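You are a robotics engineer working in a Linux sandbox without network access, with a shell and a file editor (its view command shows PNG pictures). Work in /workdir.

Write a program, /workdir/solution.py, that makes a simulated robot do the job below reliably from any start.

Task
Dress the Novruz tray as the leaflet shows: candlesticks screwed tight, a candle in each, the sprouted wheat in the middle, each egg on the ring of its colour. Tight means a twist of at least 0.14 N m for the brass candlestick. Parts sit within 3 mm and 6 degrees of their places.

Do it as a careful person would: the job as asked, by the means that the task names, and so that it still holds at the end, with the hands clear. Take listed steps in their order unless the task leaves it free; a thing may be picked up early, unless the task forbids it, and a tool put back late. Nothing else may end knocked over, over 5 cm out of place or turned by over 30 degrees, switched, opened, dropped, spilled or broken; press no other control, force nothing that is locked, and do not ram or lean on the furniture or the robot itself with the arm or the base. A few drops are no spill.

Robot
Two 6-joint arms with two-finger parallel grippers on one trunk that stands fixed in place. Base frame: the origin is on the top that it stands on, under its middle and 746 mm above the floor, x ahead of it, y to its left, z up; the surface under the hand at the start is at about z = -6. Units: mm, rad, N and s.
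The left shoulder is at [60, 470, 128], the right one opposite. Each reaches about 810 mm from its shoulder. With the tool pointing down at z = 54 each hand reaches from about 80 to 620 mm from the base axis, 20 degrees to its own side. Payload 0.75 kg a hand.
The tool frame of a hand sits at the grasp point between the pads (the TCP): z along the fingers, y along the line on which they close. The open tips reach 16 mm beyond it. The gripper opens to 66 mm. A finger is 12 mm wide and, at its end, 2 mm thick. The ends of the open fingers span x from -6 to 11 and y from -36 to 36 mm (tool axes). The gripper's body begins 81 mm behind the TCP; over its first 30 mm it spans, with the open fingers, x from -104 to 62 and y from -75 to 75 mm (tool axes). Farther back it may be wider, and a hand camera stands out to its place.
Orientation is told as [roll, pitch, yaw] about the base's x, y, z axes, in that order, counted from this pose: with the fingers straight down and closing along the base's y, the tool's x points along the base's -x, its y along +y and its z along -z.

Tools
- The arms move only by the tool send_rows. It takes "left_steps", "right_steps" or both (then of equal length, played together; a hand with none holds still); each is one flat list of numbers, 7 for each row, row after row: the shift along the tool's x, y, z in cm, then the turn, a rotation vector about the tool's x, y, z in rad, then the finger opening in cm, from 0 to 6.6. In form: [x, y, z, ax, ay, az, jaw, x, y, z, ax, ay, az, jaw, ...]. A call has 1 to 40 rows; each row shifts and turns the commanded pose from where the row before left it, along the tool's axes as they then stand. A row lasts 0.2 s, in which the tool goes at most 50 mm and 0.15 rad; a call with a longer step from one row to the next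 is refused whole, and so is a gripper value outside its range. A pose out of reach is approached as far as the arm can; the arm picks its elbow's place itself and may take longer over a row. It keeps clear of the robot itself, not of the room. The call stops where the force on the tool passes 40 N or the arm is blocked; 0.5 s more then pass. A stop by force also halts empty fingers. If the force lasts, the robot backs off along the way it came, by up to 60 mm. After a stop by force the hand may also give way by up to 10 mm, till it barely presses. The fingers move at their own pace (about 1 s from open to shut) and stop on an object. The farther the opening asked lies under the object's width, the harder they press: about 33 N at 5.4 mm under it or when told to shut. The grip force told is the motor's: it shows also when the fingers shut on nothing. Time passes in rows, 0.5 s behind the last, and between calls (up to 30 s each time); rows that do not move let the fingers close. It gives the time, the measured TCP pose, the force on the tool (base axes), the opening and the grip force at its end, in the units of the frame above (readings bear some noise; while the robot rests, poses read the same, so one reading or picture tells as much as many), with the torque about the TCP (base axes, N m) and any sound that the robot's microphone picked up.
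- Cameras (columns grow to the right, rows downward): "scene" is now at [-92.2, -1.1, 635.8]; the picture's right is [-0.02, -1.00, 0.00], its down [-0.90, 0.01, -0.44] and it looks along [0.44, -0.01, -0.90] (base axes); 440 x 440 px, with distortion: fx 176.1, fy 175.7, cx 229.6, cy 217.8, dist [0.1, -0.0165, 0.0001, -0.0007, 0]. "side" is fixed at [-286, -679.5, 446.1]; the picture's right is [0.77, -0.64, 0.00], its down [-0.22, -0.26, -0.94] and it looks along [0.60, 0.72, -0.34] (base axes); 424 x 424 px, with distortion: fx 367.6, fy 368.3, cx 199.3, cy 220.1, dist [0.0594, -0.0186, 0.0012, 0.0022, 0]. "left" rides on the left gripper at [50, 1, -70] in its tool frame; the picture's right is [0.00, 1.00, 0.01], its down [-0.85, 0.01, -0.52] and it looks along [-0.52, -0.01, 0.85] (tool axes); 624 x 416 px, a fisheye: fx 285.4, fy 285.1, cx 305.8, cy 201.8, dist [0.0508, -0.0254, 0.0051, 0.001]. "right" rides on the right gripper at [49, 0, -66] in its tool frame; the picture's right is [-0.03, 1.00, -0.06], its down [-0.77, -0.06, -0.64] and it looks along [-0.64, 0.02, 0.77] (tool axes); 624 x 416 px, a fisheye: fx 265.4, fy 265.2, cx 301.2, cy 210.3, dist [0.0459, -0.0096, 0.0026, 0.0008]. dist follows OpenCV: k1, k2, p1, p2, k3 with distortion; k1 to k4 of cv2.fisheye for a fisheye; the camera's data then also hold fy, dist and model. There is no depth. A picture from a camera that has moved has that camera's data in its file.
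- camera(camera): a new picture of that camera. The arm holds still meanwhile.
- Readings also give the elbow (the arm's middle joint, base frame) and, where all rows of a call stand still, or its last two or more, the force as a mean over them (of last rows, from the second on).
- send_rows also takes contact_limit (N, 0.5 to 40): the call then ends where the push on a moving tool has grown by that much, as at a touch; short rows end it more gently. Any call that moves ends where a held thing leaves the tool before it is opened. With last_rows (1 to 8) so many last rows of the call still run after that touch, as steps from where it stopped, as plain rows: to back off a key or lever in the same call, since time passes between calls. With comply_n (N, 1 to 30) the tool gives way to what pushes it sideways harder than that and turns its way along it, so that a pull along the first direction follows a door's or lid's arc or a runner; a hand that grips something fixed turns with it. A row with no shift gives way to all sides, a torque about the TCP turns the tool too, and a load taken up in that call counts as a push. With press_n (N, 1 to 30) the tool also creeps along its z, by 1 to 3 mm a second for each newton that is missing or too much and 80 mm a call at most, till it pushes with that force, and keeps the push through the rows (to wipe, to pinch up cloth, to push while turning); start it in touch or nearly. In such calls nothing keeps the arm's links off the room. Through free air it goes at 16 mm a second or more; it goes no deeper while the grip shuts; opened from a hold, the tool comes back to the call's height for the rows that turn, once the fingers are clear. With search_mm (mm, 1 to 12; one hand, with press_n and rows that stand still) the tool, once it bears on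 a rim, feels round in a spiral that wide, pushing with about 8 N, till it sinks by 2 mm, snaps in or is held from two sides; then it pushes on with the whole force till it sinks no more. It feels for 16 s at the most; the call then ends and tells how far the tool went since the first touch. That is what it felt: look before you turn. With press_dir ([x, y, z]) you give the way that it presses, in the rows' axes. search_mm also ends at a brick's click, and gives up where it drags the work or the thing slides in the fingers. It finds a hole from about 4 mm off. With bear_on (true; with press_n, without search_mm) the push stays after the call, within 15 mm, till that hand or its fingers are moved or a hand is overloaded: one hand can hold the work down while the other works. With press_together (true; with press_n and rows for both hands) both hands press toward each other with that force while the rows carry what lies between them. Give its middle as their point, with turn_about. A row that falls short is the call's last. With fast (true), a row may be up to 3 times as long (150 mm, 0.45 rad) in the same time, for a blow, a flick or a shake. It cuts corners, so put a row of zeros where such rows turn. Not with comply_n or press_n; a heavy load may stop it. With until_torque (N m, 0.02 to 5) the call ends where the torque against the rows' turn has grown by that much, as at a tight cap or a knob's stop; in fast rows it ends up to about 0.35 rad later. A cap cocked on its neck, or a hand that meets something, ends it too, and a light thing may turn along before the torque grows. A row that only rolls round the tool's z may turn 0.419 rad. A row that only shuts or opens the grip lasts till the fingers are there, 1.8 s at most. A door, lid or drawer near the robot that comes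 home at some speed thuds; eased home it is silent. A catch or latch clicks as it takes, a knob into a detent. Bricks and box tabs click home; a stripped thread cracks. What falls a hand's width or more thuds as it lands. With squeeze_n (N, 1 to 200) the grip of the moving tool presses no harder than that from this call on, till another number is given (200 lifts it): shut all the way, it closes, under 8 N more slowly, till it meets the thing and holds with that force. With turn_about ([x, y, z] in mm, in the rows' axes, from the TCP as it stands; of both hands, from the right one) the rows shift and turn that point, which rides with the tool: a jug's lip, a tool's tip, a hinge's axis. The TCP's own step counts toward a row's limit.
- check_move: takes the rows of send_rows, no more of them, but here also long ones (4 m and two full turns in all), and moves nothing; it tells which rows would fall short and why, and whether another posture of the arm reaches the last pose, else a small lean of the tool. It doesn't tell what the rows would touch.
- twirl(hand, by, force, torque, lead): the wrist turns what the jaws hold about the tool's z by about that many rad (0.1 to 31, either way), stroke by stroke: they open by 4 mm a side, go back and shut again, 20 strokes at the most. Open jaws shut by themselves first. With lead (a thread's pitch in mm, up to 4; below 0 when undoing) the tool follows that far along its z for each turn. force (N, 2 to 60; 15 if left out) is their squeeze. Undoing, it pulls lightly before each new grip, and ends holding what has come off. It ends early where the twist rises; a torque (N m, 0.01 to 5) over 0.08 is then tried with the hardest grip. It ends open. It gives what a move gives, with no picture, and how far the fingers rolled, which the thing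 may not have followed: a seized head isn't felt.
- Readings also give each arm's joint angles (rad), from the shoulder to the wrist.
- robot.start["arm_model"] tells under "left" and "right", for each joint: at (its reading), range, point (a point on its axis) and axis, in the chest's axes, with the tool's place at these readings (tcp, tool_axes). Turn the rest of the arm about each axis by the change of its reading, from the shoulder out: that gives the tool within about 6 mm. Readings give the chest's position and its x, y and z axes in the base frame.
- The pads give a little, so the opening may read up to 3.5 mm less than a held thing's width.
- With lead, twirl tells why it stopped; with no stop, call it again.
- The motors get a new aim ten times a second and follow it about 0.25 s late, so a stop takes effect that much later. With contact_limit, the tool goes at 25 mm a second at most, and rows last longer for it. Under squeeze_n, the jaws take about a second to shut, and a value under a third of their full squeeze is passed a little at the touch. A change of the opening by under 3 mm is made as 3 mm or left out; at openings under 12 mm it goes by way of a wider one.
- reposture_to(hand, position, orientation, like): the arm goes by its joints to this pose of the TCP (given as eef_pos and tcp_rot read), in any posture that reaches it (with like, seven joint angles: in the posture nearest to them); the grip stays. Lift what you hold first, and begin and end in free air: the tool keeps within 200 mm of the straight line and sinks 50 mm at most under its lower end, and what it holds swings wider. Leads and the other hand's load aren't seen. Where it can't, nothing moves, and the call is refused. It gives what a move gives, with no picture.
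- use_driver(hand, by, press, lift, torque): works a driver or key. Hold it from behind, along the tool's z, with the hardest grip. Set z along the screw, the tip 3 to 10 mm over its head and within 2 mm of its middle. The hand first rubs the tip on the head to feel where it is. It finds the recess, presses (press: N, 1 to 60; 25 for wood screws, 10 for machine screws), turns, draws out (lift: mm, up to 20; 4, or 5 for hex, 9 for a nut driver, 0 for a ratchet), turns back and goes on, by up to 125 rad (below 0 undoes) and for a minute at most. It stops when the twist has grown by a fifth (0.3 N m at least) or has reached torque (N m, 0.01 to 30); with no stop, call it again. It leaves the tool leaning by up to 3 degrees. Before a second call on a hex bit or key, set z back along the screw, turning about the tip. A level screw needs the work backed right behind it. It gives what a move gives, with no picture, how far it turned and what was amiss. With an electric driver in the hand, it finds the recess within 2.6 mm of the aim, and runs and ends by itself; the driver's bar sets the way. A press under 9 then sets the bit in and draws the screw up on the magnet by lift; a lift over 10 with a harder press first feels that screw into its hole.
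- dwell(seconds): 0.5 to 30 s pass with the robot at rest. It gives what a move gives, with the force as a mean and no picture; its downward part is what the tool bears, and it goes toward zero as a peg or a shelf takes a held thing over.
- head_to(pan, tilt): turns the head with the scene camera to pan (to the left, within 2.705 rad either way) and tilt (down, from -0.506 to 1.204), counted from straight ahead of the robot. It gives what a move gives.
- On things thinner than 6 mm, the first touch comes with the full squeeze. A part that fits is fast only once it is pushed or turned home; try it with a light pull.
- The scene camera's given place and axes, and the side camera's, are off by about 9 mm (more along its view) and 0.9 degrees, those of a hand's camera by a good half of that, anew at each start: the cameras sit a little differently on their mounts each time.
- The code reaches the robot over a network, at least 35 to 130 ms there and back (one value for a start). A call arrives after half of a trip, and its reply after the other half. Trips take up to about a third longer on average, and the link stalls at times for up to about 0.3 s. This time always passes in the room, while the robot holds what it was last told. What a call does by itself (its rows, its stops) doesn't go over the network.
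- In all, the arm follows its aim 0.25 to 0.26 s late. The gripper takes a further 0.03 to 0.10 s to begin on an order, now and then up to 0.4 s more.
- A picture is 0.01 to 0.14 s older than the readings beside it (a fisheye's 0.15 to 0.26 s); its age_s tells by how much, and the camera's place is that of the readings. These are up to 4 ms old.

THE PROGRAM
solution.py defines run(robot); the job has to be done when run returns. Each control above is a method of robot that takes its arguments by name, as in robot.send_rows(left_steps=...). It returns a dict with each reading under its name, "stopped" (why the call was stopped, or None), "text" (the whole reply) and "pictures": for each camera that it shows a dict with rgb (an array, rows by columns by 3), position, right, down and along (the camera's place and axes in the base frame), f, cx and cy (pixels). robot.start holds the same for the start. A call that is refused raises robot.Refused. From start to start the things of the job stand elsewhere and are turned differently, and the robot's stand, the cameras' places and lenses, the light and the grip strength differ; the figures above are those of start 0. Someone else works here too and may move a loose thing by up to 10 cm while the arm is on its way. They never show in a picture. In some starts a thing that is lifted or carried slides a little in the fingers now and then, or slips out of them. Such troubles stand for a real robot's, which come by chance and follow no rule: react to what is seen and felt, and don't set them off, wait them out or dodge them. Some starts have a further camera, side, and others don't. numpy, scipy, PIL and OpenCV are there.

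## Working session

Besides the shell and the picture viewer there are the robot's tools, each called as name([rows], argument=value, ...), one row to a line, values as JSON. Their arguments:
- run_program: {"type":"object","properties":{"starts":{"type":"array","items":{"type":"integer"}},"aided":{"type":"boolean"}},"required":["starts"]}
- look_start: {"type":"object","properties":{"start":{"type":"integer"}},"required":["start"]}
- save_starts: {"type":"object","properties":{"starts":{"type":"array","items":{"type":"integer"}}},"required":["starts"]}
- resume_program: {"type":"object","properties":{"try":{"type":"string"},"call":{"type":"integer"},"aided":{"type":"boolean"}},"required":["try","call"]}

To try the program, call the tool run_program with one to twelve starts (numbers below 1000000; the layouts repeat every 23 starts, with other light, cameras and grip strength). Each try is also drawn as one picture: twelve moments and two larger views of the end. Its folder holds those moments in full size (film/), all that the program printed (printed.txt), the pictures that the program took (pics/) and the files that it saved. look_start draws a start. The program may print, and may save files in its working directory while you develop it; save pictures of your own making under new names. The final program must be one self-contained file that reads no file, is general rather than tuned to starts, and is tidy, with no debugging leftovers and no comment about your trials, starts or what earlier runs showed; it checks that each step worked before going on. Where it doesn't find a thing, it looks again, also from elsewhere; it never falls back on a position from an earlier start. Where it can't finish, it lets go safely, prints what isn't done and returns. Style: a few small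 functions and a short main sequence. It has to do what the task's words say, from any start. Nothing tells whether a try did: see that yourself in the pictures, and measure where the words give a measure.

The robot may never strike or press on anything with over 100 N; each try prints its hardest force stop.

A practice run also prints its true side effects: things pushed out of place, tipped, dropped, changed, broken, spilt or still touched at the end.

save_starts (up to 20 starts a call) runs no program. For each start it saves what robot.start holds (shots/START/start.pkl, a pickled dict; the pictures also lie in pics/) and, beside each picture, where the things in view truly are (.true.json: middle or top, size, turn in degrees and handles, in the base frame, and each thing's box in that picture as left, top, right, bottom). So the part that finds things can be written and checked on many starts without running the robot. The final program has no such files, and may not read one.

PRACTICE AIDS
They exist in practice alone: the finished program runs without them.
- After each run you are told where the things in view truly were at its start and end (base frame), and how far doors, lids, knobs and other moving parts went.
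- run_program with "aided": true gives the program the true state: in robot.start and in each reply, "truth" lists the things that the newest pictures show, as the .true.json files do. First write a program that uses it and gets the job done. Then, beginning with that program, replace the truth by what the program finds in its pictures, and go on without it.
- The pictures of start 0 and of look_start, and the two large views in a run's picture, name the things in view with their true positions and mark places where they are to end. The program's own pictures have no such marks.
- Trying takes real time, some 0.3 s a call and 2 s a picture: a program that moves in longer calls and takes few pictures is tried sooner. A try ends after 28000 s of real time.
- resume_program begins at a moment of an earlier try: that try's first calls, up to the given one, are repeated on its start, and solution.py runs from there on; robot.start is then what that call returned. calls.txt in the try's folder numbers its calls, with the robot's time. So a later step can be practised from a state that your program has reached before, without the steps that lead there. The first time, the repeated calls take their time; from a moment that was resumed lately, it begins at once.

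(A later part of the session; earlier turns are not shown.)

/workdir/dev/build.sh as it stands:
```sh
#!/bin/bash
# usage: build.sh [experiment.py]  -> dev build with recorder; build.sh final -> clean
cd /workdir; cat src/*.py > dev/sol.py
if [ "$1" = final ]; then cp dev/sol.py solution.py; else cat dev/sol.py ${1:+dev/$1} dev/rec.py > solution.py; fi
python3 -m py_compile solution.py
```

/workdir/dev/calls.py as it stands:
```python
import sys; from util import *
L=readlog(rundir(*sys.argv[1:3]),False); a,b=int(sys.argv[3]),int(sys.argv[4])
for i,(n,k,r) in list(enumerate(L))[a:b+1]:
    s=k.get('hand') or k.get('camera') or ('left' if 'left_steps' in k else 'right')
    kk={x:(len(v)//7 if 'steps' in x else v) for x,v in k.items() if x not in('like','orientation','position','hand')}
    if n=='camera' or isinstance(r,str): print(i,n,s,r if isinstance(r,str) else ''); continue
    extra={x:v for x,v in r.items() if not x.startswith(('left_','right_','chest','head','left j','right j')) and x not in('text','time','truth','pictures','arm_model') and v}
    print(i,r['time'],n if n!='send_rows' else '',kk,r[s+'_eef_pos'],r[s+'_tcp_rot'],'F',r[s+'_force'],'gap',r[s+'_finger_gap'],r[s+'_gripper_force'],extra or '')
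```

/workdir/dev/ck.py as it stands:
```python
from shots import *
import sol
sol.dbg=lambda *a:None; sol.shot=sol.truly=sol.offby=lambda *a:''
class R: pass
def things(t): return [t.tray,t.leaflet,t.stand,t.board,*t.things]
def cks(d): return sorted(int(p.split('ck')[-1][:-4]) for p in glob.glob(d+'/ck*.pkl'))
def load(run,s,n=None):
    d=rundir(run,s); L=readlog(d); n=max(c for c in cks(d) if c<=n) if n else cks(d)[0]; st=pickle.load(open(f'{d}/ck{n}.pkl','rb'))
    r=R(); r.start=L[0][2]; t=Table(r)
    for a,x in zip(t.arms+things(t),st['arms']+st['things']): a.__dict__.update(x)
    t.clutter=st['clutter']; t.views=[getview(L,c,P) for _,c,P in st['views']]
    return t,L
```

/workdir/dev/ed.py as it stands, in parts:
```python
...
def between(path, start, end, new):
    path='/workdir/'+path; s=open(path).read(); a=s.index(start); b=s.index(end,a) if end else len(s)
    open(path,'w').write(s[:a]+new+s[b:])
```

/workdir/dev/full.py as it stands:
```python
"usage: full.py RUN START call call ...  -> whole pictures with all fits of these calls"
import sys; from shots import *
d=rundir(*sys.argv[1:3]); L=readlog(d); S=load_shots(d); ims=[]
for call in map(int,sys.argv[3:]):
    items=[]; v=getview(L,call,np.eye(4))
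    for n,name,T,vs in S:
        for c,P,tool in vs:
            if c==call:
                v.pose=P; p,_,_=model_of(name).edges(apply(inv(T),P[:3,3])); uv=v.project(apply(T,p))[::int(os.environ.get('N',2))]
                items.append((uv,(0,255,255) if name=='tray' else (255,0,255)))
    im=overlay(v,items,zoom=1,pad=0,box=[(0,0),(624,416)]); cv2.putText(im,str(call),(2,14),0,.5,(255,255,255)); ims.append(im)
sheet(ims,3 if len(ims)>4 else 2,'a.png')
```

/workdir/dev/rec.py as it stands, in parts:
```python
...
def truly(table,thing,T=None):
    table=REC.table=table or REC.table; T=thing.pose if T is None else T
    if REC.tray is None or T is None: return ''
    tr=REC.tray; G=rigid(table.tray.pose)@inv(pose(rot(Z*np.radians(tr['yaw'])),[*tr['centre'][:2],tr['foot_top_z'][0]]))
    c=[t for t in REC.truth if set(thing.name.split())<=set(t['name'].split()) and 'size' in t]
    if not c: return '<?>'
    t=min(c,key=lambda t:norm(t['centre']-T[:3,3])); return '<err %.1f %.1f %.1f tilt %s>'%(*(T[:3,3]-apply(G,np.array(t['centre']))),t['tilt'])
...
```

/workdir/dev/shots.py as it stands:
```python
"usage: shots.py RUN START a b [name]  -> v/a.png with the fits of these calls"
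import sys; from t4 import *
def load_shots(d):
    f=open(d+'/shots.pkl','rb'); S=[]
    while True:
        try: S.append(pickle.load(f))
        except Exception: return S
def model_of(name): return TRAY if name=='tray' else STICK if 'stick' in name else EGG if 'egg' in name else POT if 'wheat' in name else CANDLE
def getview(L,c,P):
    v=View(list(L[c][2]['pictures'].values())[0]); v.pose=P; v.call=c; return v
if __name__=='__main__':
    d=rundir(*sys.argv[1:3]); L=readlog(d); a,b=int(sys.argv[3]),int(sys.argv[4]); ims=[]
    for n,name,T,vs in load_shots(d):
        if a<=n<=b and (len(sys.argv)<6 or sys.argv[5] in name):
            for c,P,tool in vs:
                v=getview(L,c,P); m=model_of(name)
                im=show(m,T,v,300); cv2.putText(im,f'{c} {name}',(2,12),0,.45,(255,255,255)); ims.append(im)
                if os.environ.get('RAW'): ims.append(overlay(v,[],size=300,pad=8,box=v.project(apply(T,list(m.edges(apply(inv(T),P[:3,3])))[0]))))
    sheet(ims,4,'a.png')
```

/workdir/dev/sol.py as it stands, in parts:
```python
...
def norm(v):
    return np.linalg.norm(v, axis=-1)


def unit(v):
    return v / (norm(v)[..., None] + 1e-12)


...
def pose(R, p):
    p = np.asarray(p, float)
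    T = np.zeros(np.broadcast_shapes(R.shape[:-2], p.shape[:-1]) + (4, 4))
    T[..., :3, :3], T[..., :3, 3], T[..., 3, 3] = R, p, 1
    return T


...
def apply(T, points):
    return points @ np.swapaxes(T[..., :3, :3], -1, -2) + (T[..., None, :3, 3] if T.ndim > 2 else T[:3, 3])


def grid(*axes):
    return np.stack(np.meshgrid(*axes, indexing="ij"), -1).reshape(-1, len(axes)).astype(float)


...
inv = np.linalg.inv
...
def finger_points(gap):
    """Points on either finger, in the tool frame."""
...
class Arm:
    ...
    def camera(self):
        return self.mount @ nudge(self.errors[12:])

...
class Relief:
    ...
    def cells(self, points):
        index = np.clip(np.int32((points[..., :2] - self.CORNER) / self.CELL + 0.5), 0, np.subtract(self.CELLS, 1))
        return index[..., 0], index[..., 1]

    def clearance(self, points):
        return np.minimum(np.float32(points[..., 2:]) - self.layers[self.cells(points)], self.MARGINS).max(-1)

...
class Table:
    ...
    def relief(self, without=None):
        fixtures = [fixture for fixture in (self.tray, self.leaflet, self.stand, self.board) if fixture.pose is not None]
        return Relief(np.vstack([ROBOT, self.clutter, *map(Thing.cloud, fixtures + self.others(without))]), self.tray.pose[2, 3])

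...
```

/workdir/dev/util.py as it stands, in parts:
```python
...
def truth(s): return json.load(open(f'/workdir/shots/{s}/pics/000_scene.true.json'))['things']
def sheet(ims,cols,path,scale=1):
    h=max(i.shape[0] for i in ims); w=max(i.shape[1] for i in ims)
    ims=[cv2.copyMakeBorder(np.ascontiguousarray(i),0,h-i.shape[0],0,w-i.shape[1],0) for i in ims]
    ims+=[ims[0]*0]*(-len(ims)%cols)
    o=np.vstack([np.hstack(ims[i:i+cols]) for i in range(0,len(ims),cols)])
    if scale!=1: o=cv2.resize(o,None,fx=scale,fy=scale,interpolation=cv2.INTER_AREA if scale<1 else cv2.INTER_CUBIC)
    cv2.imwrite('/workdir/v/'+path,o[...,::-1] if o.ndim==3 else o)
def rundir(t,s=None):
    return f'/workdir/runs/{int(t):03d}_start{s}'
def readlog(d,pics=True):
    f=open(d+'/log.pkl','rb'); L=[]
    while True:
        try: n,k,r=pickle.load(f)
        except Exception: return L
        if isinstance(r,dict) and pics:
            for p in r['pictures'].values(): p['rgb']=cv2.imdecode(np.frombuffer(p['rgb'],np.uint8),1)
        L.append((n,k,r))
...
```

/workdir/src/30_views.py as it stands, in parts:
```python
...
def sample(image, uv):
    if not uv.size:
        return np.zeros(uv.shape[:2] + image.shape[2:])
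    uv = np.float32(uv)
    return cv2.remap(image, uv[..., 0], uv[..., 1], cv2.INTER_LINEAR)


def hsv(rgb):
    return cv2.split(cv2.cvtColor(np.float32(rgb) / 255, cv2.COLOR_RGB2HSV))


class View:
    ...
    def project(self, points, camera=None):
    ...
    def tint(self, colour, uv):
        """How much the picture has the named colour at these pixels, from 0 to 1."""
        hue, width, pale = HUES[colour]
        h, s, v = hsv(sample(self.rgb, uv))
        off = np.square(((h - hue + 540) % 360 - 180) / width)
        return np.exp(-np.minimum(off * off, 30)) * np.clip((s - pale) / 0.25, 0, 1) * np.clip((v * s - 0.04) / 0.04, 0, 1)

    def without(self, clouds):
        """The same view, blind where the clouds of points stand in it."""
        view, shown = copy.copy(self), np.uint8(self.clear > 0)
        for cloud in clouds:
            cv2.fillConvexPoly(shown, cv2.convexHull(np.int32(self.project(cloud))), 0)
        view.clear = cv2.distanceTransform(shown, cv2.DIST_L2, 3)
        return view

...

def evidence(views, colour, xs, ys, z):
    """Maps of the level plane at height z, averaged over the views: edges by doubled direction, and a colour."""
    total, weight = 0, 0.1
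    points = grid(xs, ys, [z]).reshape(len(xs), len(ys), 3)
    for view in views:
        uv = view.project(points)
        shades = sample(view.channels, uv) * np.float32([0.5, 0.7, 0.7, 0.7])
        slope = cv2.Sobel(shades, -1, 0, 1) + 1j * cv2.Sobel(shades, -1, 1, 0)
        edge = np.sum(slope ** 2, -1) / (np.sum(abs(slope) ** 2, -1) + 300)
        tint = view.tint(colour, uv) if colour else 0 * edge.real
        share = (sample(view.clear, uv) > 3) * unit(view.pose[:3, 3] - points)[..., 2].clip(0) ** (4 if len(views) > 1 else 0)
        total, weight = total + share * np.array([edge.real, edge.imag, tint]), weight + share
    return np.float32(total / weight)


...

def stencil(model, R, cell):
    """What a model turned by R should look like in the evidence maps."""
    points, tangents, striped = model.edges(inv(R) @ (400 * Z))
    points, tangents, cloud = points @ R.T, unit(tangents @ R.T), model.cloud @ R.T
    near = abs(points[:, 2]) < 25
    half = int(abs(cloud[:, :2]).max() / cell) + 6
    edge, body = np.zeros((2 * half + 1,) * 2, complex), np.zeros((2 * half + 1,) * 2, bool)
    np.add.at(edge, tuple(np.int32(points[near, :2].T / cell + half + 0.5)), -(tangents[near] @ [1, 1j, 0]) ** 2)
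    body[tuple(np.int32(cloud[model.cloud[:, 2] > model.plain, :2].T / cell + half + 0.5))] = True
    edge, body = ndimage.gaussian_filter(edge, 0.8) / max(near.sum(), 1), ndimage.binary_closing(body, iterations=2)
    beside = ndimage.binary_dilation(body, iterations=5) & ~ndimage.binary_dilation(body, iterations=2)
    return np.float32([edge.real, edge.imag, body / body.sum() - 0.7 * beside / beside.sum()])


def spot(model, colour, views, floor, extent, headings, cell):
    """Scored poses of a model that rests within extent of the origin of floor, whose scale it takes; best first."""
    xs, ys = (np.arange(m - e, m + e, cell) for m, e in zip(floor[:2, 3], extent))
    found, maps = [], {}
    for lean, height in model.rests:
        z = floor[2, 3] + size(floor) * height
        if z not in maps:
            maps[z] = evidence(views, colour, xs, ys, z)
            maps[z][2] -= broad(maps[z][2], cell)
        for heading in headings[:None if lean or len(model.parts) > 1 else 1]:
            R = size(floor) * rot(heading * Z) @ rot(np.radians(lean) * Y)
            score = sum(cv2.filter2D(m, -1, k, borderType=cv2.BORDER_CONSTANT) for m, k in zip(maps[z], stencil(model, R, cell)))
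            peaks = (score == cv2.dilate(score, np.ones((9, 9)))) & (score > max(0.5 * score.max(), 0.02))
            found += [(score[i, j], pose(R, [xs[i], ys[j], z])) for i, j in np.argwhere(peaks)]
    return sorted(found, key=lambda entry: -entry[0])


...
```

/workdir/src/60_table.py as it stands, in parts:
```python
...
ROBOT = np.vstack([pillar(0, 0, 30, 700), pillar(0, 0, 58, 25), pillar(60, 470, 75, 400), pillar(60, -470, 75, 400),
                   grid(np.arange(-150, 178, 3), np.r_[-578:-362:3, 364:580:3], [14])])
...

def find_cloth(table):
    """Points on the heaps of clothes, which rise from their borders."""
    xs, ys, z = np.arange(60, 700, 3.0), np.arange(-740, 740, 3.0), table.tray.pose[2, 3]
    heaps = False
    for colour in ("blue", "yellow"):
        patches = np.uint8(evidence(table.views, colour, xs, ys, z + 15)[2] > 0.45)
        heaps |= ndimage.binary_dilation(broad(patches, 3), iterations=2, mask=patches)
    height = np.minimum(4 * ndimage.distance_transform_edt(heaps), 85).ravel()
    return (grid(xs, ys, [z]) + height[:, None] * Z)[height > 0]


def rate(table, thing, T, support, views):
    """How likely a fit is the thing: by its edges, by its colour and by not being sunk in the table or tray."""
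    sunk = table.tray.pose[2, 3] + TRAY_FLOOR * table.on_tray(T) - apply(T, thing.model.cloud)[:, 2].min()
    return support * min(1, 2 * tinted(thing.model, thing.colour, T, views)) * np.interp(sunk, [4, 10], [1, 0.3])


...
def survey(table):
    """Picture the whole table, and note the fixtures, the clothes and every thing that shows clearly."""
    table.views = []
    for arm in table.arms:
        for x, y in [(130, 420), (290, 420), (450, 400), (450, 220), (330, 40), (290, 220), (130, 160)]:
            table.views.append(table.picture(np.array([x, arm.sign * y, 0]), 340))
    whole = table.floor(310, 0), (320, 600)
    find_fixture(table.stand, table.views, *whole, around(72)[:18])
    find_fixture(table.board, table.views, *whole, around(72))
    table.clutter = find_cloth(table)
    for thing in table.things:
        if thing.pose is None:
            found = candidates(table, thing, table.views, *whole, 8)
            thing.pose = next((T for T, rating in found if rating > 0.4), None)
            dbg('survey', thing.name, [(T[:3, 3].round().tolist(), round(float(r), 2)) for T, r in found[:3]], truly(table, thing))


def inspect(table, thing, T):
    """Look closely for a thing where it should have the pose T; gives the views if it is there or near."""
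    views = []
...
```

View /workdir/v/a.png

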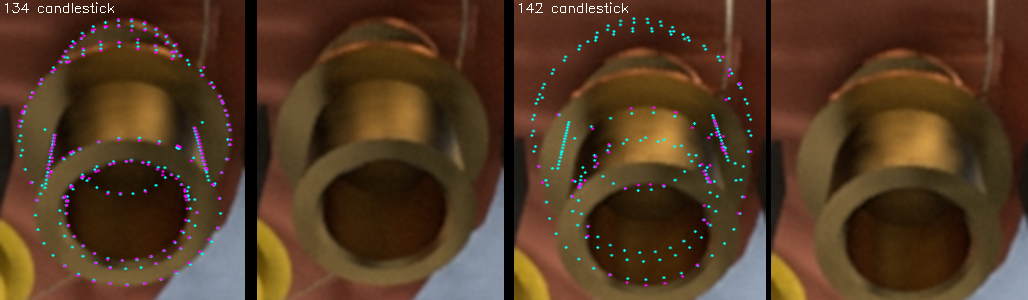

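```bash
cd /workdir/dev && ls ../runs/018_start15 | grep -v "^ck"; awk -F'[][ ]' '$2>=485 && $2<=512' ../runs/018_start4/dbg.txt | cut -c1-150; python3 calls.py 18 4 497 508 | cut -c1-250;  awk -F'[][ ]' '$2>=476 && $2<=512' ../runs/018_start9/dbg.txt | cut -c1-150; python3 calls.py 18 9 485 510 | cut -c1-200
```

```text
calls.txt
dbg.txt
film
film.png
lead.txt
log.pkl
pics
printed.txt
shots.pkl
solution.py
[485 893s] inspect green egg [181.2 197.7  17.6] 100.86 0.97 0.97 <err -2.5 -0.4 0.5 tilt 101>
[485 893s] plan green egg right lean -54.0 pick 1.12 total 1.94 to 0 0.0
[485 893s] travel 1.3
[486 898s] travel 8.31
[489 905s] hover [-1.1 -0.3 -0.4] 0.52 0.86 <err -3.6 -0.7 0.1 tilt 101>
[490 907s] settle [-1.  -1.3 -1.6] [ 0.  -5.2 13.3  2.3 -7.4  5.5]
[491 909s] settle [-0.8 -0.1  0.4] [-0.  -5.2  9.6 -1.5 -9.2  3. ]
[492 910s] settle [ 0.1 -1.  -2.2] [ 0.3  1.2  4.7 -4.  -0.5  2.1]
[493 911s] settle [-0.2 -1.4 -4.3] [ 0.4  3.1  7.2 -4.4 -2.8  8. ]
[494 913s] settle [ 0.3 -1.4 -1.1] [ 0.4 -0.1  2.   0.6  5.7 -0.8]
[495 915s] grip 0 39.2
[498 916s] held [-2.2 -0.1  1.1] 0.12 0.77 tilt 100.83 <err -3.5 -1.4 0.6 tilt 100>
[498 916s] carry 0.84 [ 1.7  0.4  2.  -1.7  0.6  2.2]
[498 916s] travel 17.14
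[499 922s] travel 17.14
[501 929s] settle [-19.    0.5   2.6] [ 25.3 -17.7  21.1  13.6  -7.8   3.1]
[502 930s] settle [-7.4 -0.8  0.3] [10.7 -8.7 14.5 -0.1 -2.5  5.7]
[503 932s] settle [-2.8 -0.9 -1.3] [ 3.5 -4.4 11.7 -0.6 -5.2  2.8]
[504 933s] settle [-1.3  0.3 -1.5] [ 2.5  5.7 -7.6  2.8  6.3 -3.8]
[507 937s] grip 53.77 54.2
[508 939s] SETBACK green egg right hand out of reach, approached as far as the arm can
[508 939s] CK
[508 939s] travel 7.81
[511 943s] find_tray [2.5 0.7 0. ] [0.87, 0.86]
[511 943s] travel 0.7
[512 950s] travel 1.3
497 camera right 
498 camera right 
499 921.5  {'right_steps': 27} [162.1, 49.0, 79.0] [-0.864, -0.567, 1.908] F [3.2, 10.8, 2.6] gap 39.1 10.3 {'right hand out of reach, approached as far as the arm can': "row 19 (row 19: the arm would meet the robot's body; short by 4.0 mm and 0.035 
500 926.2  {'right_steps': 20} [136.0, 200.9, 52.9] [0.044, 0.847, -2.262] F [-0.3, -18.4, -0.2] gap 39.2 10.7 
501 928.6  {'right_steps': 9} [143.0, 200.6, 49.5] [0.044, 0.843, -2.264] F [-0.1, -17.1, 1.7] gap 39.2 10.9 
502 930.5  {'right_steps': 7} [154.6, 199.6, 47.2] [0.063, 0.848, -2.266] F [0.2, -17.1, 1.7] gap 39.2 11.0 
503 931.8  {'right_steps': 4} [159.2, 199.6, 45.6] [0.066, 0.848, -2.267] F [0.3, -16.5, 1.8] gap 39.2 10.7 
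504 933.0  {'right_steps': 3} [160.7, 200.8, 45.5] [0.071, 0.848, -2.269] F [-1.1, -19.1, 1.0] gap 39.2 10.6 
505 934.9  {'right_steps': 7} [160.5, 203.0, 24.2] [0.058, 0.862, -2.272] F [-0.9, 10.0, 3.0] gap 39.2 10.6 
506 935.9  {'right_steps': 2} [160.5, 203.1, 24.2] [0.059, 0.862, -2.271] F [-0.6, 1.8, -1.3] gap 39.1 10.5 
507 937.2  {'right_steps': 3, 'squeeze_n': 200} [160.3, 203.0, 23.9] [0.058, 0.862, -2.272] F [0.3, 1.8, -2.5] gap 54.2 0.0 
508 939.2  {'right_steps': 7} [160.5, 203.3, 56.7] [0.049, 0.868, -2.283] F [-0.4, 5.5, -6.6] gap 54.2 0.0 
[476 862s] inspect green egg [179.5 199.6  20.4] 101.08 0.91 0.91 <err -0.2 -0.5 -0.1 tilt 101>
[476 862s] plan green egg left lean -54.0 pick 0.7 total 1.51 to 0 0.0
[476 862s] travel 1.0
[478 869s] hover [0.3 0.2 0.3] 0.36 0.9 <err 0.0 -0.3 0.3 tilt 101>
[479 871s] settle [ 0.7 -4.5  1.4] [  6.5  -4.3  -6.5   5.8 -11.9  12.8]
[480 872s] settle [ 1.4 -0.4 -0. ] [ 6.1  0.8 -2.3  0.6 -1.9  1.6]
[481 873s] settle [ 0.6 -0.4  0.5] [ 2.7  2.4 -6.4 -6.1  5.4 -0.3]
[482 875s] settle [ 0.3 -0.8 -0.1] [ 2.6  0.2 -1.6  0.9 -3.1  2.2]
[483 877s] grip 0 43.9
[485 879s] held [ 1.4 -0.1  0.2] 1.01 0.76 tilt 99.72 <err 0.0 -0.4 -0.3 tilt 101>
[485 879s] carry 0.78 [-1.5  1.1  0.8  0.9  1.6 -2. ]
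[485 879s] travel 17.14
[488 885s] held [ 4.9  0.1 -6.9] 37.48 0.57 tilt 37.88 <err 4.0 1.6 2.1 tilt 39>
[488 885s] tray [ 0.6 -0.3 -0.1] 0.69
[488 885s]   rel [-22.2 -11.3  24.9] <true -9.6 -4.5 16.9 tilt 39>
[489 894s] settle [ 2.7 -4.3  0.7] [  22.1  -87.    37.9 -166.5  -92.1  -11.5]
[490 898s] settle [-1.4 -5.6 -0.7] [  20.   -93.7   31.7 -200.3 -100.    -4.2]
[491 904s] settle [-7.6 -8.6  2.1] [  10.2 -101.2   26.2 -212.3 -104.1   10.2]
[492 910s] settle [-7.4 -8.9  1.9] [  10.9 -106.4   34.1 -217.4 -108.8  -10. ]
[493 916s] settle [-8.1 -8.7  2.6] [   9.5 -108.9   37.5 -216.1 -109.9   -0.4]
[494 916s] held [ 2.4 -0.  -2.9] 7.71 0.62 tilt 22.61 <err 1.0 0.1 0.4 tilt 22>
[494 916s] tray [ 0.4 -0.2 -0.1] 0.43
[494 916s]   rel [-14.4 -11.8  12.6] <true -4.6 -7.5 9.9 tilt 22>
[495 924s] settle [ 3.7 -6.1 -0.3] [  12.1 -150.8   42.5 -321.9 -151.     3.3]
[496 932s] settle [-10.1 -12.5   6.4] [  11.7 -160.9   47.8 -327.7 -157.1   -4.1]
[497 940s] settle [-10.6 -12.3   5.4] [  11.6 -156.    40.9 -329.9 -153.5    1.7]
[498 949s] settle [-10.4 -12.8   5. ] [  12.4 -158.7   43.9 -334.6 -159.    -4. ]
[499 958s] settle [-11.4 -12.8   5.3] [  10.3 -163.5   52.2 -334.2 -164.     0.6]
[500 966s] settle [-10.6 -13.1   5.1] [  12.1 -162.4   48.8 -336.1 -165.     1. ]
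[503 981s] held [-2.2  0.3 -0.4] 17.63 0.64 tilt 41.48 <err 0.2 -0.8 0.7 tilt 42>
[503 981s] tray [ 0.9  0.1 -0.1] 0.35
[503 981s]   rel [-18.9 -18.8  14.8] <true -0.6 -9.5 6.9 tilt 42>
[505 985s] grip 58.31 58.7
[506 989s] CK
[506 989s] travel 1.3
[509 994s] find_tray [ 0.1 -1.   0. ] [0.72, 0.69]
[509 994s] travel 0.6
[510 995s] SETBACK green egg left hand out of reach, approached as far as the arm can
[510 995s] CK
[510 995s] travel 0.6
485 camera left 
486 885.3  {'left_steps': 28} [229.6, -45.3, 59.7] [-0.038, -0.922, 0.327] F [-1.1, 15.0, 0.2] gap 41.2 9.8 {'stops so far': 1}
487 camera left 
488 camera left 
489 893.5  {'left_steps': 35} [242.7, -46.0, 52.4] [0.403, -1.355, -0.092] F [0.4, 14.0, 3.3] gap 41.2 9.7 {'stops so far': 1}
490 898.0  {'left_steps': 20} [239.8, -47.0, 50.7] [0.356, -1.319, -0.045] F [0.7, 17.1, 2.8] gap 41.2 9.9 {'stops so far': 1}
491 903.6  {'left_steps': 25} [234.1, -50.1, 53.4] [0.349, -1.302, -0.051] F [0.5, 5.1, 2.5] gap 41.2 9.7 {'stops so far': 1}
492 909.6  {'left_steps': 27} [234.3, -49.7, 53.1] [0.283, -1.302, 0.016] F [-0.2, -3.7, 0.3] gap 41.2 10.1 {'stops so far': 1}
493 915.6  {'left_steps': 27} [233.7, -49.9, 53.8] [0.318, -1.3, -0.023] F [0.0, -5.2, 1.4] gap 41.2 10.0 {'stops so far': 1}
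494 camera left 
495 923.5  {'left_steps': 34} [238.3, -50.3, 51.7] [0.419, -1.304, -0.127] F [0.8, 16.8, 3.8] gap 41.2 10.2 {'stops so far': 1}
496 931.9  {'left_steps': 39} [237.9, -51.4, 50.8] [0.366, -1.3, -0.077] F [0.8, 15.8, 4.9] gap 41.2 10.3 {'stops so far': 1}
497 940.5  {'left_steps': 39} [237.6, -51.3, 49.7] [0.382, -1.297, -0.09] F [-0.6, -1.9, 3.1] gap 41.2 9.8 {'stops so far': 1}
498 949.0  {'left_steps': 40} [237.9, -51.6, 49.2] [0.356, -1.293, -0.066] F [1.2, 15.4, 2.7] gap 41.2 9.9 {'stops so far': 1}
499 957.6  {'left_steps': 40} [237.0, -52.0, 49.5] [0.377, -1.29, -0.094] F [1.0, 9.9, 4.1] gap 40.9 9.8 {'stops so far': 1}
500 966.1  {'left_steps': 40} [237.8, -52.2, 49.3] [0.368, -1.288, -0.084] F [1.0, -3.4, 1.3] gap 40.9 10.1 {'stops so far': 1}
501 974.8  {'left_steps': 40} [243.5, -58.1, 48.3] [0.141, -0.969, 0.121] F [0.4, 15.6, 1.8] gap 40.6 10.4 {'stops so far': 1}
502 981.1  {'left_steps': 29} [237.2, -53.1, 48.7] [0.321, -1.274, -0.04] F [1.0, 0.0, 3.5] gap 40.6 10.2 {'stops so far': 1}
503 camera left 
504 983.4  {'left_steps': 6} [244.7, -60.7, 43.7] [0.092, -0.88, 0.16] F [0.1, -19.7, -3.7] gap 40.6 10.5 {'stops so far': 1}
505 984.8  {'left_steps': 3, 'squeeze_n': 200} [244.6, -59.8, 43.8] [0.103, -0.878, 0.153] F [-0.3, 0.3, -3.8] gap 58.7 0.4 {'stops so far': 1}
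506 989.3  {'left_steps': 20} [267.3, -65.3, 67.8] [0.03, -0.471, 0.195] F [-0.4, -1.3, -5.1] gap 58.7 0.1 {'stops so far': 1}
507 993.5  {'left_steps': 18} [395.3, 36.3, 139.4] [0.269, 0.477, 1.162] F [16.9, -15.3, 2.9] gap 58.7 0.0 {'stops so far': 1}
508 camera left 
509 camera left 
510 995.0  {'left_steps': 14} [409.6, 35.4, 103.2] [0.455, 0.572, 1.257] F [-4.5, 3.4, 2.8] gap 58.7 0.1 {'left hand out of reach, approached as far as the arm can': 'row 3 (row 3: the arm is stretche
```

```bash
cd /workdir/dev && awk -F'[][ ]' '$2>=262 && $2<=322' ../runs/018_start22/dbg.txt | grep -v "settle\|CK" | cut -c1-150; python3 calls.py 18 22 304 311 | cut -c1-350;  awk -F'[][ ]' '$2>=222 && $2<=252' ../runs/018_start15/dbg.txt | cut -c1-150; cat ../runs/018*/dbg.txt | grep travel | awk '{print int($4)}' | sort -n | uniq -c | tr '\n' ' '; python3 full.py 18 15 228 230 232 249
```

```text
[262 579s] inspect candlestick [202.6 -98.   29.6] 0.23 0.71 0.71 <err 0.4 -0.4 0.5 tilt 0>
[262 579s] tray [-0.3 -0.4 -0. ] 0.85
[262 579s] RESULT candlestick [ 0.2  0.2 -3.2] 0.23 <true -0.6 -0.2 -3.8 tilt 0>
[262 579s] travel 1.01
[264 587s] travel 0.0
[266 589s] inspect sprouted wheat [ 301.7 -468.5   19.5] 89.71 0.82 0.82 <err 2.5 -0.3 0.4 tilt 90>
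[266 589s] plan sprouted wheat right lean -99.0 pick 0.13 total 3.32 to [ 100.  -200.    17.5] 95.0
[266 589s] travel 2.2
[268 598s] hover [ 0.   0.6 -0.8] 0.57 0.74 <err 2.5 0.3 -0.3 tilt 90>
[272 605s] grip 0 54.0
[274 606s] held [ 0.2 -0.1 -0.2] 0.01 0.62 tilt 88.67 <err 2.3 0.1 0.3 tilt 90>
[274 606s] carry 0.06 [ 1.5  0.1  2.1 -0.1  0.9  1.6]
[274 606s] travel 6.14
[276 611s] held [-0.2 -0.   0.1] 0.73 0.61 tilt 95.49 <err 0.8 -0.8 -0.4 tilt 96>
[276 611s]   rel [ 1.5  0.8 29.6] <true 0.7 2.0 29.4 tilt 96>
[278 613s] held [-0. -0.  0.] 0.24 0.65 tilt 95.31 <err 1.2 -0.4 -0.1 tilt 95>
[278 613s]   rel [-0.1  1.3  8.7] <true -1.3 2.0 8.4 tilt 95>
[283 618s] held [ 0. -0.  0.] 0.05 0.65 tilt 95.06 <err 1.5 -0.3 -0.5 tilt 95>
[283 618s]   rel [-0.8  0.9  0.2] <true -2.3 1.0 0.4 tilt 95>
[285 621s] grip 66 65.9
[286 623s] travel 5.26
[288 627s] find_tray [-0.1 -0.3 -0. ] [0.87, 0.87]
[288 627s] travel 0.0
[290 629s] travel 0.0
[292 632s] inspect sprouted wheat [  99.9 -195.2   16.8] 94.79 0.81 0.75 <err 1.3 0.1 -0.3 tilt 95>
[292 632s] plan sprouted wheat right lean -54.0 pick 0.21 total 0.74 to 0 0.0
[292 632s] travel 0.7
[294 636s] hover [-0.7  0.1  0.9] 0.24 0.75 <err 0.6 0.2 0.5 tilt 95>
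[299 644s] grip 0 54.3
[302 646s] held [ 0.1 -0.2  0.7] 0.17 0.63 tilt 94.42 <err 0.8 -0.2 0.1 tilt 95>
[302 646s] carry 0.53 [ 0.9  1.   1.   0.9  1.6 -2.1]
[302 646s] travel 1.2
[303 649s] travel 0.3
[310 661s] grip 66 65.9
[311 663s] travel 0.7
[314 667s] find_tray [ 0. -0. -0.] [0.85, 0.85]
[314 667s] travel 0.0
[316 669s] travel 0.0
[318 673s] inspect sprouted wheat [  81.9 -110.3   17.1] 94.28 0.89 0.89 <err 0.8 0.1 -1.0 tilt 95>
[318 673s] travel 0.0
[320 677s] travel 0.0
304 651.6  {'right_steps': 8} [96.0, -184.1, 55.9] [0.26, 0.667, 0.098] F [1.3, 0.8, 3.4] gap 0.0 21.4 
305 653.4  {'right_steps': 6} [95.3, -186.1, 50.9] [0.26, 0.665, 0.101] F [-0.7, 0.8, 4.5] gap 0.0 21.2 
306 654.8  {'right_steps': 4} [94.8, -187.5, 47.8] [0.251, 0.677, 0.096] F [-1.0, 2.7, 2.8] gap 0.0 21.1 
307 656.0  {'right_steps': 3} [94.7, -190.1, 45.0] [0.243, 0.677, 0.094] F [1.6, 3.8, 1.7] gap 0.0 21.5 
308 658.0  {'right_steps': 7} [94.6, -188.2, 20.7] [0.244, 0.675, 0.089] F [1.6, 0.9, 3.8] gap 0.0 21.4 
309 658.9  {'right_steps': 1} [95.0, -187.9, 20.4] [0.244, 0.674, 0.087] F [-0.5, -2.3, 0.1] gap 0.0 21.4 
310 660.9  {'right_steps': 3, 'squeeze_n': 200} [95.4, -187.4, 20.2] [0.248, 0.672, 0.084] F [0.9, -0.5, -0.5] gap 65.9 0.1 
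311 662.9  {'right_steps': 7} [94.7, -193.1, 49.1] [0.253, 0.673, 0.088] F [-0.8, 1.4, -5.6] gap 65.9 0.1 
[222 448s] travel 0.0
[224 451s] inspect candlestick [ 420.5 -439.2   17.4] 79.04 0.66 0.66 <err -5.2 -3.5 0.7 tilt 78>
[224 451s] plan candlestick right lean -36.0 pick 0.19 total 0.32 to 0 0.0
[224 451s] travel 0.3
[226 454s] hover [ 0.1  0.3 -0.5] 0.32 0.6 <err -5.2 -3.2 0.2 tilt 78>
[227 456s] settle [3.8 0.7 5.1] [  3.1  -8.6 -12.2  -3.7   1.   -9.1]
[228 457s] settle [3.6 2.1 4.5] [  3.9 -11.6  -6.8   2.   -6.5  -2.6]
[229 459s] settle [2.7 1.6 5.3] [  4.7 -11.5  -6.9  -1.9  -0.1  -1.9]
[230 460s] settle [2.7 2.1 5.4] [  4.4 -10.8  -8.2   1.3   1.5   2.6]
[231 462s] settle [2.8 2.2 5.3] [  4.6 -10.2  -8.8   1.4   1.6   2.7]
[232 464s] settle [ 4.2  2.1 15. ] [  5.  -32.7  -9.7  -0.1   7.7   1.1]
[233 466s] settle [ 6.2  1.4 18.9] [  4.1 -45.4  -8.2  -2.7   3.   -0.1]
[234 468s] settle [ 7.1  2.  18. ] [  3.4 -46.1  -7.    1.4  -4.9  -0.8]
[235 470s] settle [ 7.3  1.9 17.7] [  1.6 -46.   -6.7   4.5  -6.6  -3.7]
[236 473s] settle [ 7.1  1.3 17.9] [  1.7 -46.3  -6.3   1.4  -5.5  -4.6]
[237 475s] settle [ 6.9  0.6 18.2] [  1.8 -46.   -6.9  -2.3  -2.9  -4. ]
[238 477s] grip 0 0.0
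[240 480s] grip 40.65 39.9
[241 482s] SETBACK candlestick it is not held as meant
[241 482s] CK
[241 482s] travel 1.2
[243 486s] find_tray [-0.2 -0.1  0. ] [0.84, 0.84]
[243 486s] travel 0.9
[245 490s] travel 0.0
[247 492s] inspect candlestick [ 353.6 -315.4   26.4] 115.64 0.67 0.67 <err -67.5 102.4 10.6 tilt 81>
[247 492s] travel 0.0
[249 498s] travel 0.0
[251 500s] inspect candlestick [ 405.5 -435.5   19.6] 85.43 0.3 0.29 <err -15.7 -17.6 3.9 tilt 81>
[251 500s] travel 0.0
    622 0     177 1      24 2       1 3       2 4      13 5       7 6       3 7       8 8       5 9       1 15       3 17 Traceback (most recent call last):
  File "/workdir/dev/full.py", line 5, in <module>
    items=[]; v=getview(L,call,np.eye(4))
                ~~~~~~~^^^^^^^^^^^^^^^^^^
  File "/workdir/dev/shots.py", line 10, in getview
    v=View(list(L[c][2]['pictures'].values())[0]); v.pose=P; v.call=c; return v
           ~~~~~~~~~~~~~~~~~~~~~~~~~~~~~~~~~~^^^
IndexError: list index out of range
```

```bash
cd /workdir/dev && python3 calls.py 18 22 299 303 | cut -c1-450; awk -F'[][ ]' '$2>=186 && $2<=222' ../runs/018_start15/dbg.txt | grep -v "settle\|CK" | cut -c1-150; python3 full.py 18 15 222 224 226 251; python3 -c "
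from util import *
L=readlog(rundir(18,15),False)
print([t for t in L[226][2]['truth'] if 'size' in t and 'candle' not in t['name']])
import collections
for s in range(23):
  if s!=10: print(s,[(t['name'][:12],[int(x) for x in t['centre']],[int(x) for x in t['size']]) for t in truth(s) if any(w in t['name'] for w in('tin','spool'))])"
```

```text
299 644.2  {'right_steps': 3, 'squeeze_n': 15} [95.6, -188.9, 20.5] [0.253, 0.674, 0.101] F [-3.9, -5.7, 1.1] gap 54.3 12.8 
300 645.8  {'right_steps': 5} [95.3, -191.1, 58.9] [0.255, 0.677, 0.11] F [-1.2, -1.3, -7.4] gap 54.3 13.0 
301 camera right 
302 camera right 
303 649.3  {'right_steps': 25} [113.8, -162.7, 106.2] [0.654, 0.384, 0.71] F [0.6, -0.1, 1.1] gap 8.4 0.2 {'stopped': 'stopped in row 6 (right hand): the held thing left the tool; the commanded pose is now the measured one', 'stopped in row 6 (right hand)': 'the held thing left the tool; the commanded pose is now the measured one'}
[186 376s] find_tray [-0.3  0.4  0. ] [0.88, 0.88]
[186 376s] travel 0.0
[188 379s] travel 0.6
[190 384s] inspect candlestick [276.1  92.8  35.6] 0.25 0.72 0.72 <err 1.1 -0.4 1.9 tilt 0>
[190 384s] tray [0.3 0.2 0.2] 0.87
[190 384s] RESULT candlestick [ 0.2 -0.4 -3.1] 0.25 <true -1.1 0.3 -4.3 tilt 0>
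[190 384s] travel 1.3
[191 390s] travel 0.7
[193 393s] travel 0.9
[195 396s] inspect candlestick [ 399.6 -227.9   18.3] 81.0 0.62 0.62 <err -2.3 -2.3 1.5 tilt 81>
[195 396s] plan candlestick right lean -90.0 pick 1.01 total 3.91 to [ 420.  -440.    16.4] 81.0
[195 396s] travel 4.4
[197 407s] hover [-0.2  0.6 -0.4] 0.23 0.57 <err -2.5 -1.7 1.1 tilt 81>
[202 415s] grip 0 26.0
[204 417s] held [-0.6  0.1 -0.7] 0.88 0.61 tilt 80.27 <err -2.5 -2.4 1.4 tilt 80>
[204 417s] carry 0.02 [ 0.1  0.3  1.8 -0.1  0.8  0.1]
[204 417s] travel 1.62
[206 424s] held [-0.  -0.2  0.1] 0.33 0.63 tilt 81.21 <err -4.5 -3.0 1.3 tilt 81>
[206 424s]   rel [-1.1  2.4 23.7] <true 3.5 5.5 22.5 tilt 81>
[209 428s] held [ 0.1  0.  -0.1] 0.11 0.65 tilt 81.04 <err -4.8 -3.1 2.1 tilt 81>
[209 428s]   rel [-0.4  0.2  9.5] <true 4.5 3.5 7.5 tilt 81>
[215 435s] held [-0.  -0.1  0.1] 0.09 0.62 tilt 80.28 <err -4.9 -3.6 1.4 tilt 80>
[215 435s]   rel [ 1.6 -0.1  1.4] <true 6.5 3.5 0.5 tilt 80>
[217 437s] grip 40.65 40.9
[218 440s] travel 1.0
[220 444s] find_tray [ 0.1  0.1 -0. ] [0.86, 0.86]
[220 444s] travel 0.9
[222 448s] travel 0.0
[{'name': 'copper novruz tray', 'centre': [265.0, 3.0, 8.0], 'size': [257.0, 257.0, 19.0], 'yaw': -97.0, 'tilt': 0, 'foot_top_z': [-1.0, 18.0]}, {'name': 'green dyed egg', 'centre': [72.0, 196.0, 18.0], 'size': [42.0, 42.0, 54.0], 'yaw': 64.0, 'tilt': 101, 'foot_top_z': [-16.0, 52.0]}, {'name': 'blue dyed egg', 'centre': [373.0, 337.0, 18.0], 'size': [42.0, 42.0, 54.0], 'yaw': -151.0, 'tilt': 101, 'foot_top_z': [-12.0, 49.0]}, {'name': 'yellow dyed egg', 'centre': [203.0, 389.0, 18.0], 'size': [42.0, 42.0, 54.0], 'yaw': 68.0, 'tilt': 101, 'foot_top_z': [-12.0, 49.0]}, {'name': 'red dyed egg', 'centre': [384.0, 152.0, 19.0], 'size': [42.0, 42.0, 54.0], 'yaw': 144.0, 'tilt': 85, 'foot_top_z':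 [-9.0, 47.0]}, {'name': 'pot of sprouted wheat', 'centre': [234.0, -366.0, 54.0], 'size': [53.0, 53.0, 95.0], 'yaw': 120.0, 'tilt': 0, 'foot_top_z': [6.0, 101.0]}, {'name': 'tin of metal polish', 'centre': [648.0, -437.0, 30.0], 'size': [79.0, 79.0, 62.0], 'yaw': -120.0, 'tilt': 0, 'foot_top_z': [-1.0, 60.0]}, {'name': 'spool of red ribbon', 'centre': [625.0, -604.0, 32.0], 'size': [56.0, 56.0, 68.0], 'yaw': -92.0, 'tilt': 0, 'foot_top_z': [-1.0, 66.0]}, {'name': 'egg stand', 'centre': [231.0, 259.0, 8.0], 'size': [162.0, 162.0, 19.0], 'yaw': -75.0, 'tilt': 0, 'foot_top_z': [-1.0, 18.0]}]
0 []
1 []
2 []
3 [('tin of metal', [557, -442, 30], [74, 74, 63])]
4 []
5 [('tin of metal', [688, -387, 22], [77, 77, 63])]
6 [('tin of metal', [650, -400, 28], [71, 71, 56]), ('spool of red', [701, -526, 36], [59, 59, 72])]
7 []
8 []
9 []
11 [('tin of metal', [590, -456, 21], [77, 77, 57])]
12 []
13 [('spool of red', [657, -493, 28], [62, 62, 65]), ('tin of metal', [741, -430, 26], [75, 75, 62])]
14 []
15 []
16 [('tin of metal', [667, -304, 28], [73, 73, 63])]
17 []
18 []
19 []
20 [('tin of metal', [709, -428, 26], [81, 81, 62])]
21 []
22 [('tin of metal', [632, -450, 20], [77, 77, 57])]
```

View /workdir/v/a.png

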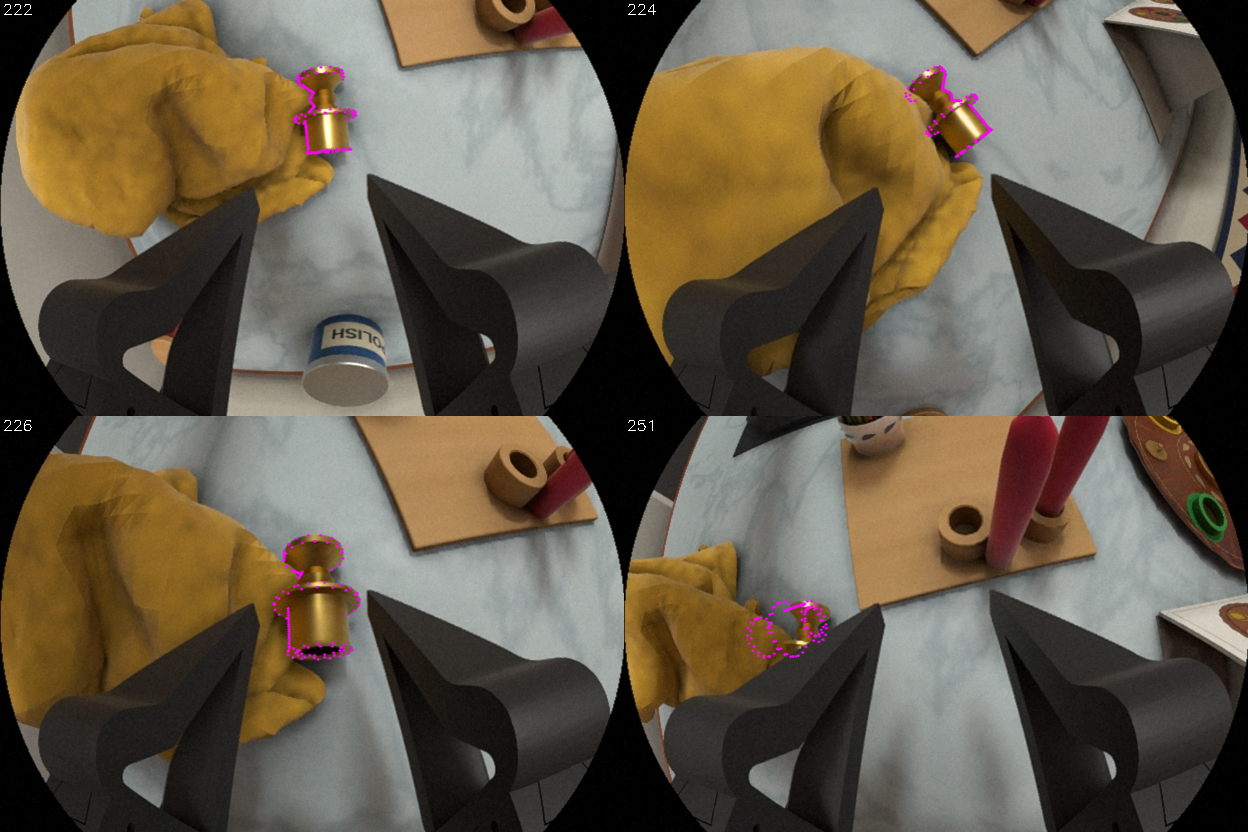

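```bash
cd /workdir/dev && cat >> ck.py <<'E'
def fingers(t,L):
    V=[]
    for v in t.views:
        a=t.arms[L[v.call][1]['camera']=='right']; tool=v.pose@inv(a.camera()); V.append(v.without(apply(tool,f) for f in finger_points(66)))
    t.views=V
def mosaic(views,xs,ys,z):
    P=grid(xs,ys,[z]).reshape(len(xs),len(ys),3); tot,w=0,1e-3
    for v in views:
        uv=v.project(P); sh=(sample(v.clear,uv)>3)*unit(v.pose[:3,3]-P)[...,2].clip(0)**4
        tot=tot+sh[...,None]*sample(v.rgb,uv); w=w+sh
    return np.uint8(tot/w[...,None]),P
def top_map(t):
    im,P=mosaic(t.views,np.arange(760,0,-2.5),np.arange(760,-760,-2.5),t.tray.pose[2,3]+15); r=t.relief(); h=r.top[r.cells(P)]-t.tray.pose[2,3]
    for lv,c in((3,(0,255,0)),(50,(255,0,255))): cv2.drawContours(im,cv2.findContours(np.uint8(h>lv),cv2.RETR_LIST,cv2.CHAIN_APPROX_NONE)[0],-1,c,1)
    return im
E
cat > t28.py <<'E'
from ck import *
ims=[]
for s in (0,4,9,15,19,22):
    t,L=load(18,s); fingers(t,L)
    if len(sys.argv)>1: t.clutter=find_clutter(t)
    ims.append(top_map(t))
sheet(ims,2,'a.png')
E
python3 t28.py
```

```text
(no output)
```

View /workdir/v/a.png

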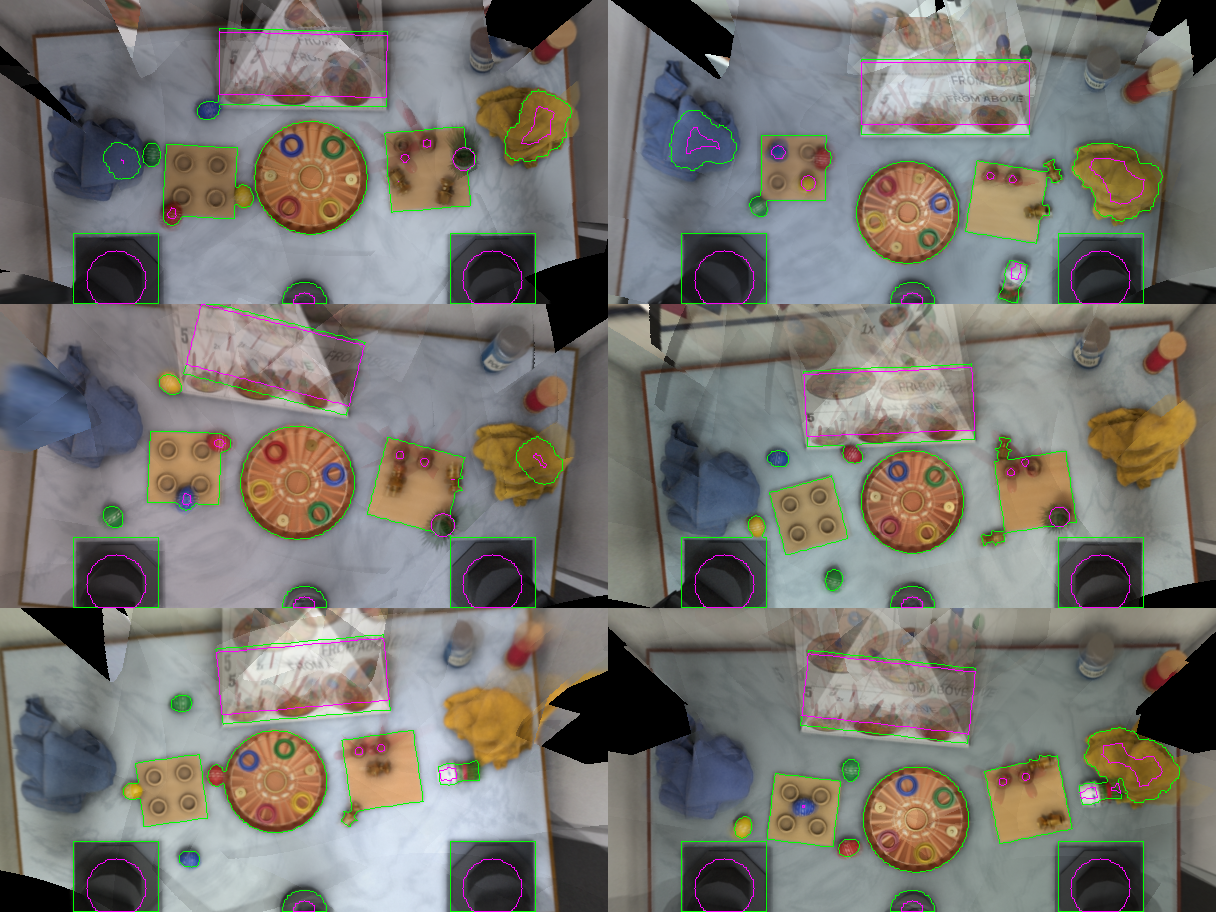

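```bash
cd /workdir && python3 - <<'E'
import sys; sys.path.insert(0,'dev'); from ed import *
between('src/30_views.py','def evidence(','def stencil(','''def overhead(views, xs, ys, z, measure):
    """Maps of the level plane at height z: what measure(view, pixels) gives, averaged over the views."""
    total, weight = 0, 0.03
    points = grid(xs, ys, [z]).reshape(len(xs), len(ys), 3)
    for view in views:
        uv, steep = view.project(points), unit(view.pose[:3, 3] - points)[..., 2].clip(0)
        share = (sample(view.clear, uv) > 3) * steep ** (4 if len(views) > 1 else 0)
        total, weight = total + share * np.array(measure(view, uv)), weight + share
    return np.float32(total / weight)


def evidence(colour, view, uv):
    """Edges, by their doubled direction, and a colour."""
    shades = sample(view.channels, uv) * np.float32([0.5, 0.7, 0.7, 0.7])
    slope = cv2.Sobel(shades, -1, 0, 1) + 1j * cv2.Sobel(shades, -1, 1, 0)
    edge = np.sum(slope ** 2, -1) / (np.sum(abs(slope) ** 2, -1) + 300)
    return edge.real, edge.imag, view.tint(colour, uv) if colour else 0 * edge.real


def covered(view, uv):
    """How unlike the bare, grey table the picture is at these pixels, from 0 to 1."""
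    rgb = sample(view.rgb, uv)
    _, s, v = hsv(rgb)
    shades = np.log(rgb + 8.0)
    shades -= np.median(shades[(s < 0.3) & (v > 0.25)], 0)
    light = shades.mean(-1)
    return np.clip(norm(shades - light[..., None]) / 0.2 + (-0.3 - light).clip(0) / 0.6 - 0.3, 0, 1)


def broad(image, radius):
    """What is left of a map without the patches that are smaller than radius, in cells."""
    return cv2.morphologyEx(image, cv2.MORPH_OPEN, cv2.getStructuringElement(cv2.MORPH_ELLIPSE, (int(radius) * 2 + 1,) * 2))


''')
sub('src/30_views.py','''            maps[z] = evidence(views, colour, xs, ys, z)
            maps[z][2] -= broad(maps[z][2], cell)''','''            maps[z] = overhead(views, xs, ys, z, functools.partial(evidence, colour))
            maps[z][2] -= broad(maps[z][2], 38 / cell)''')
between('src/60_table.py','def find_cloth(','def rate(','''def find_clutter(table):
    """Points on top of whatever else lies about, such as clothes and tins."""
    xs, ys, z = np.arange(170, 720, 3.0), np.arange(-740, 740, 3.0), table.tray.pose[2, 3]
    points, table.clutter = grid(xs, ys, [z]), ROBOT[:1]
    known = table.relief().clearance(points + Z).reshape(len(xs), len(ys)) < 1
    patches = np.uint8((overhead(table.views, xs, ys, z + 15, covered) > 0.4) & ~known)
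    heaps = ndimage.binary_dilation(broad(patches, 6), iterations=2, mask=patches)
    height = np.minimum(12 * ndimage.distance_transform_edt(heaps), 85).ravel()
    return (points + height[:, None] * Z)[height > 0]


''')
sub('src/60_table.py','''    table.clutter = find_cloth(table)
    for thing in table.things:''','''    for thing in table.things:''')
sub('src/60_table.py','''truly(table, thing))


def inspect''','''truly(table, thing))
    table.clutter = find_clutter(table)


def inspect''')
E
dev/build.sh; cd dev; python3 t28.py 1
```

```text
(no output)
```

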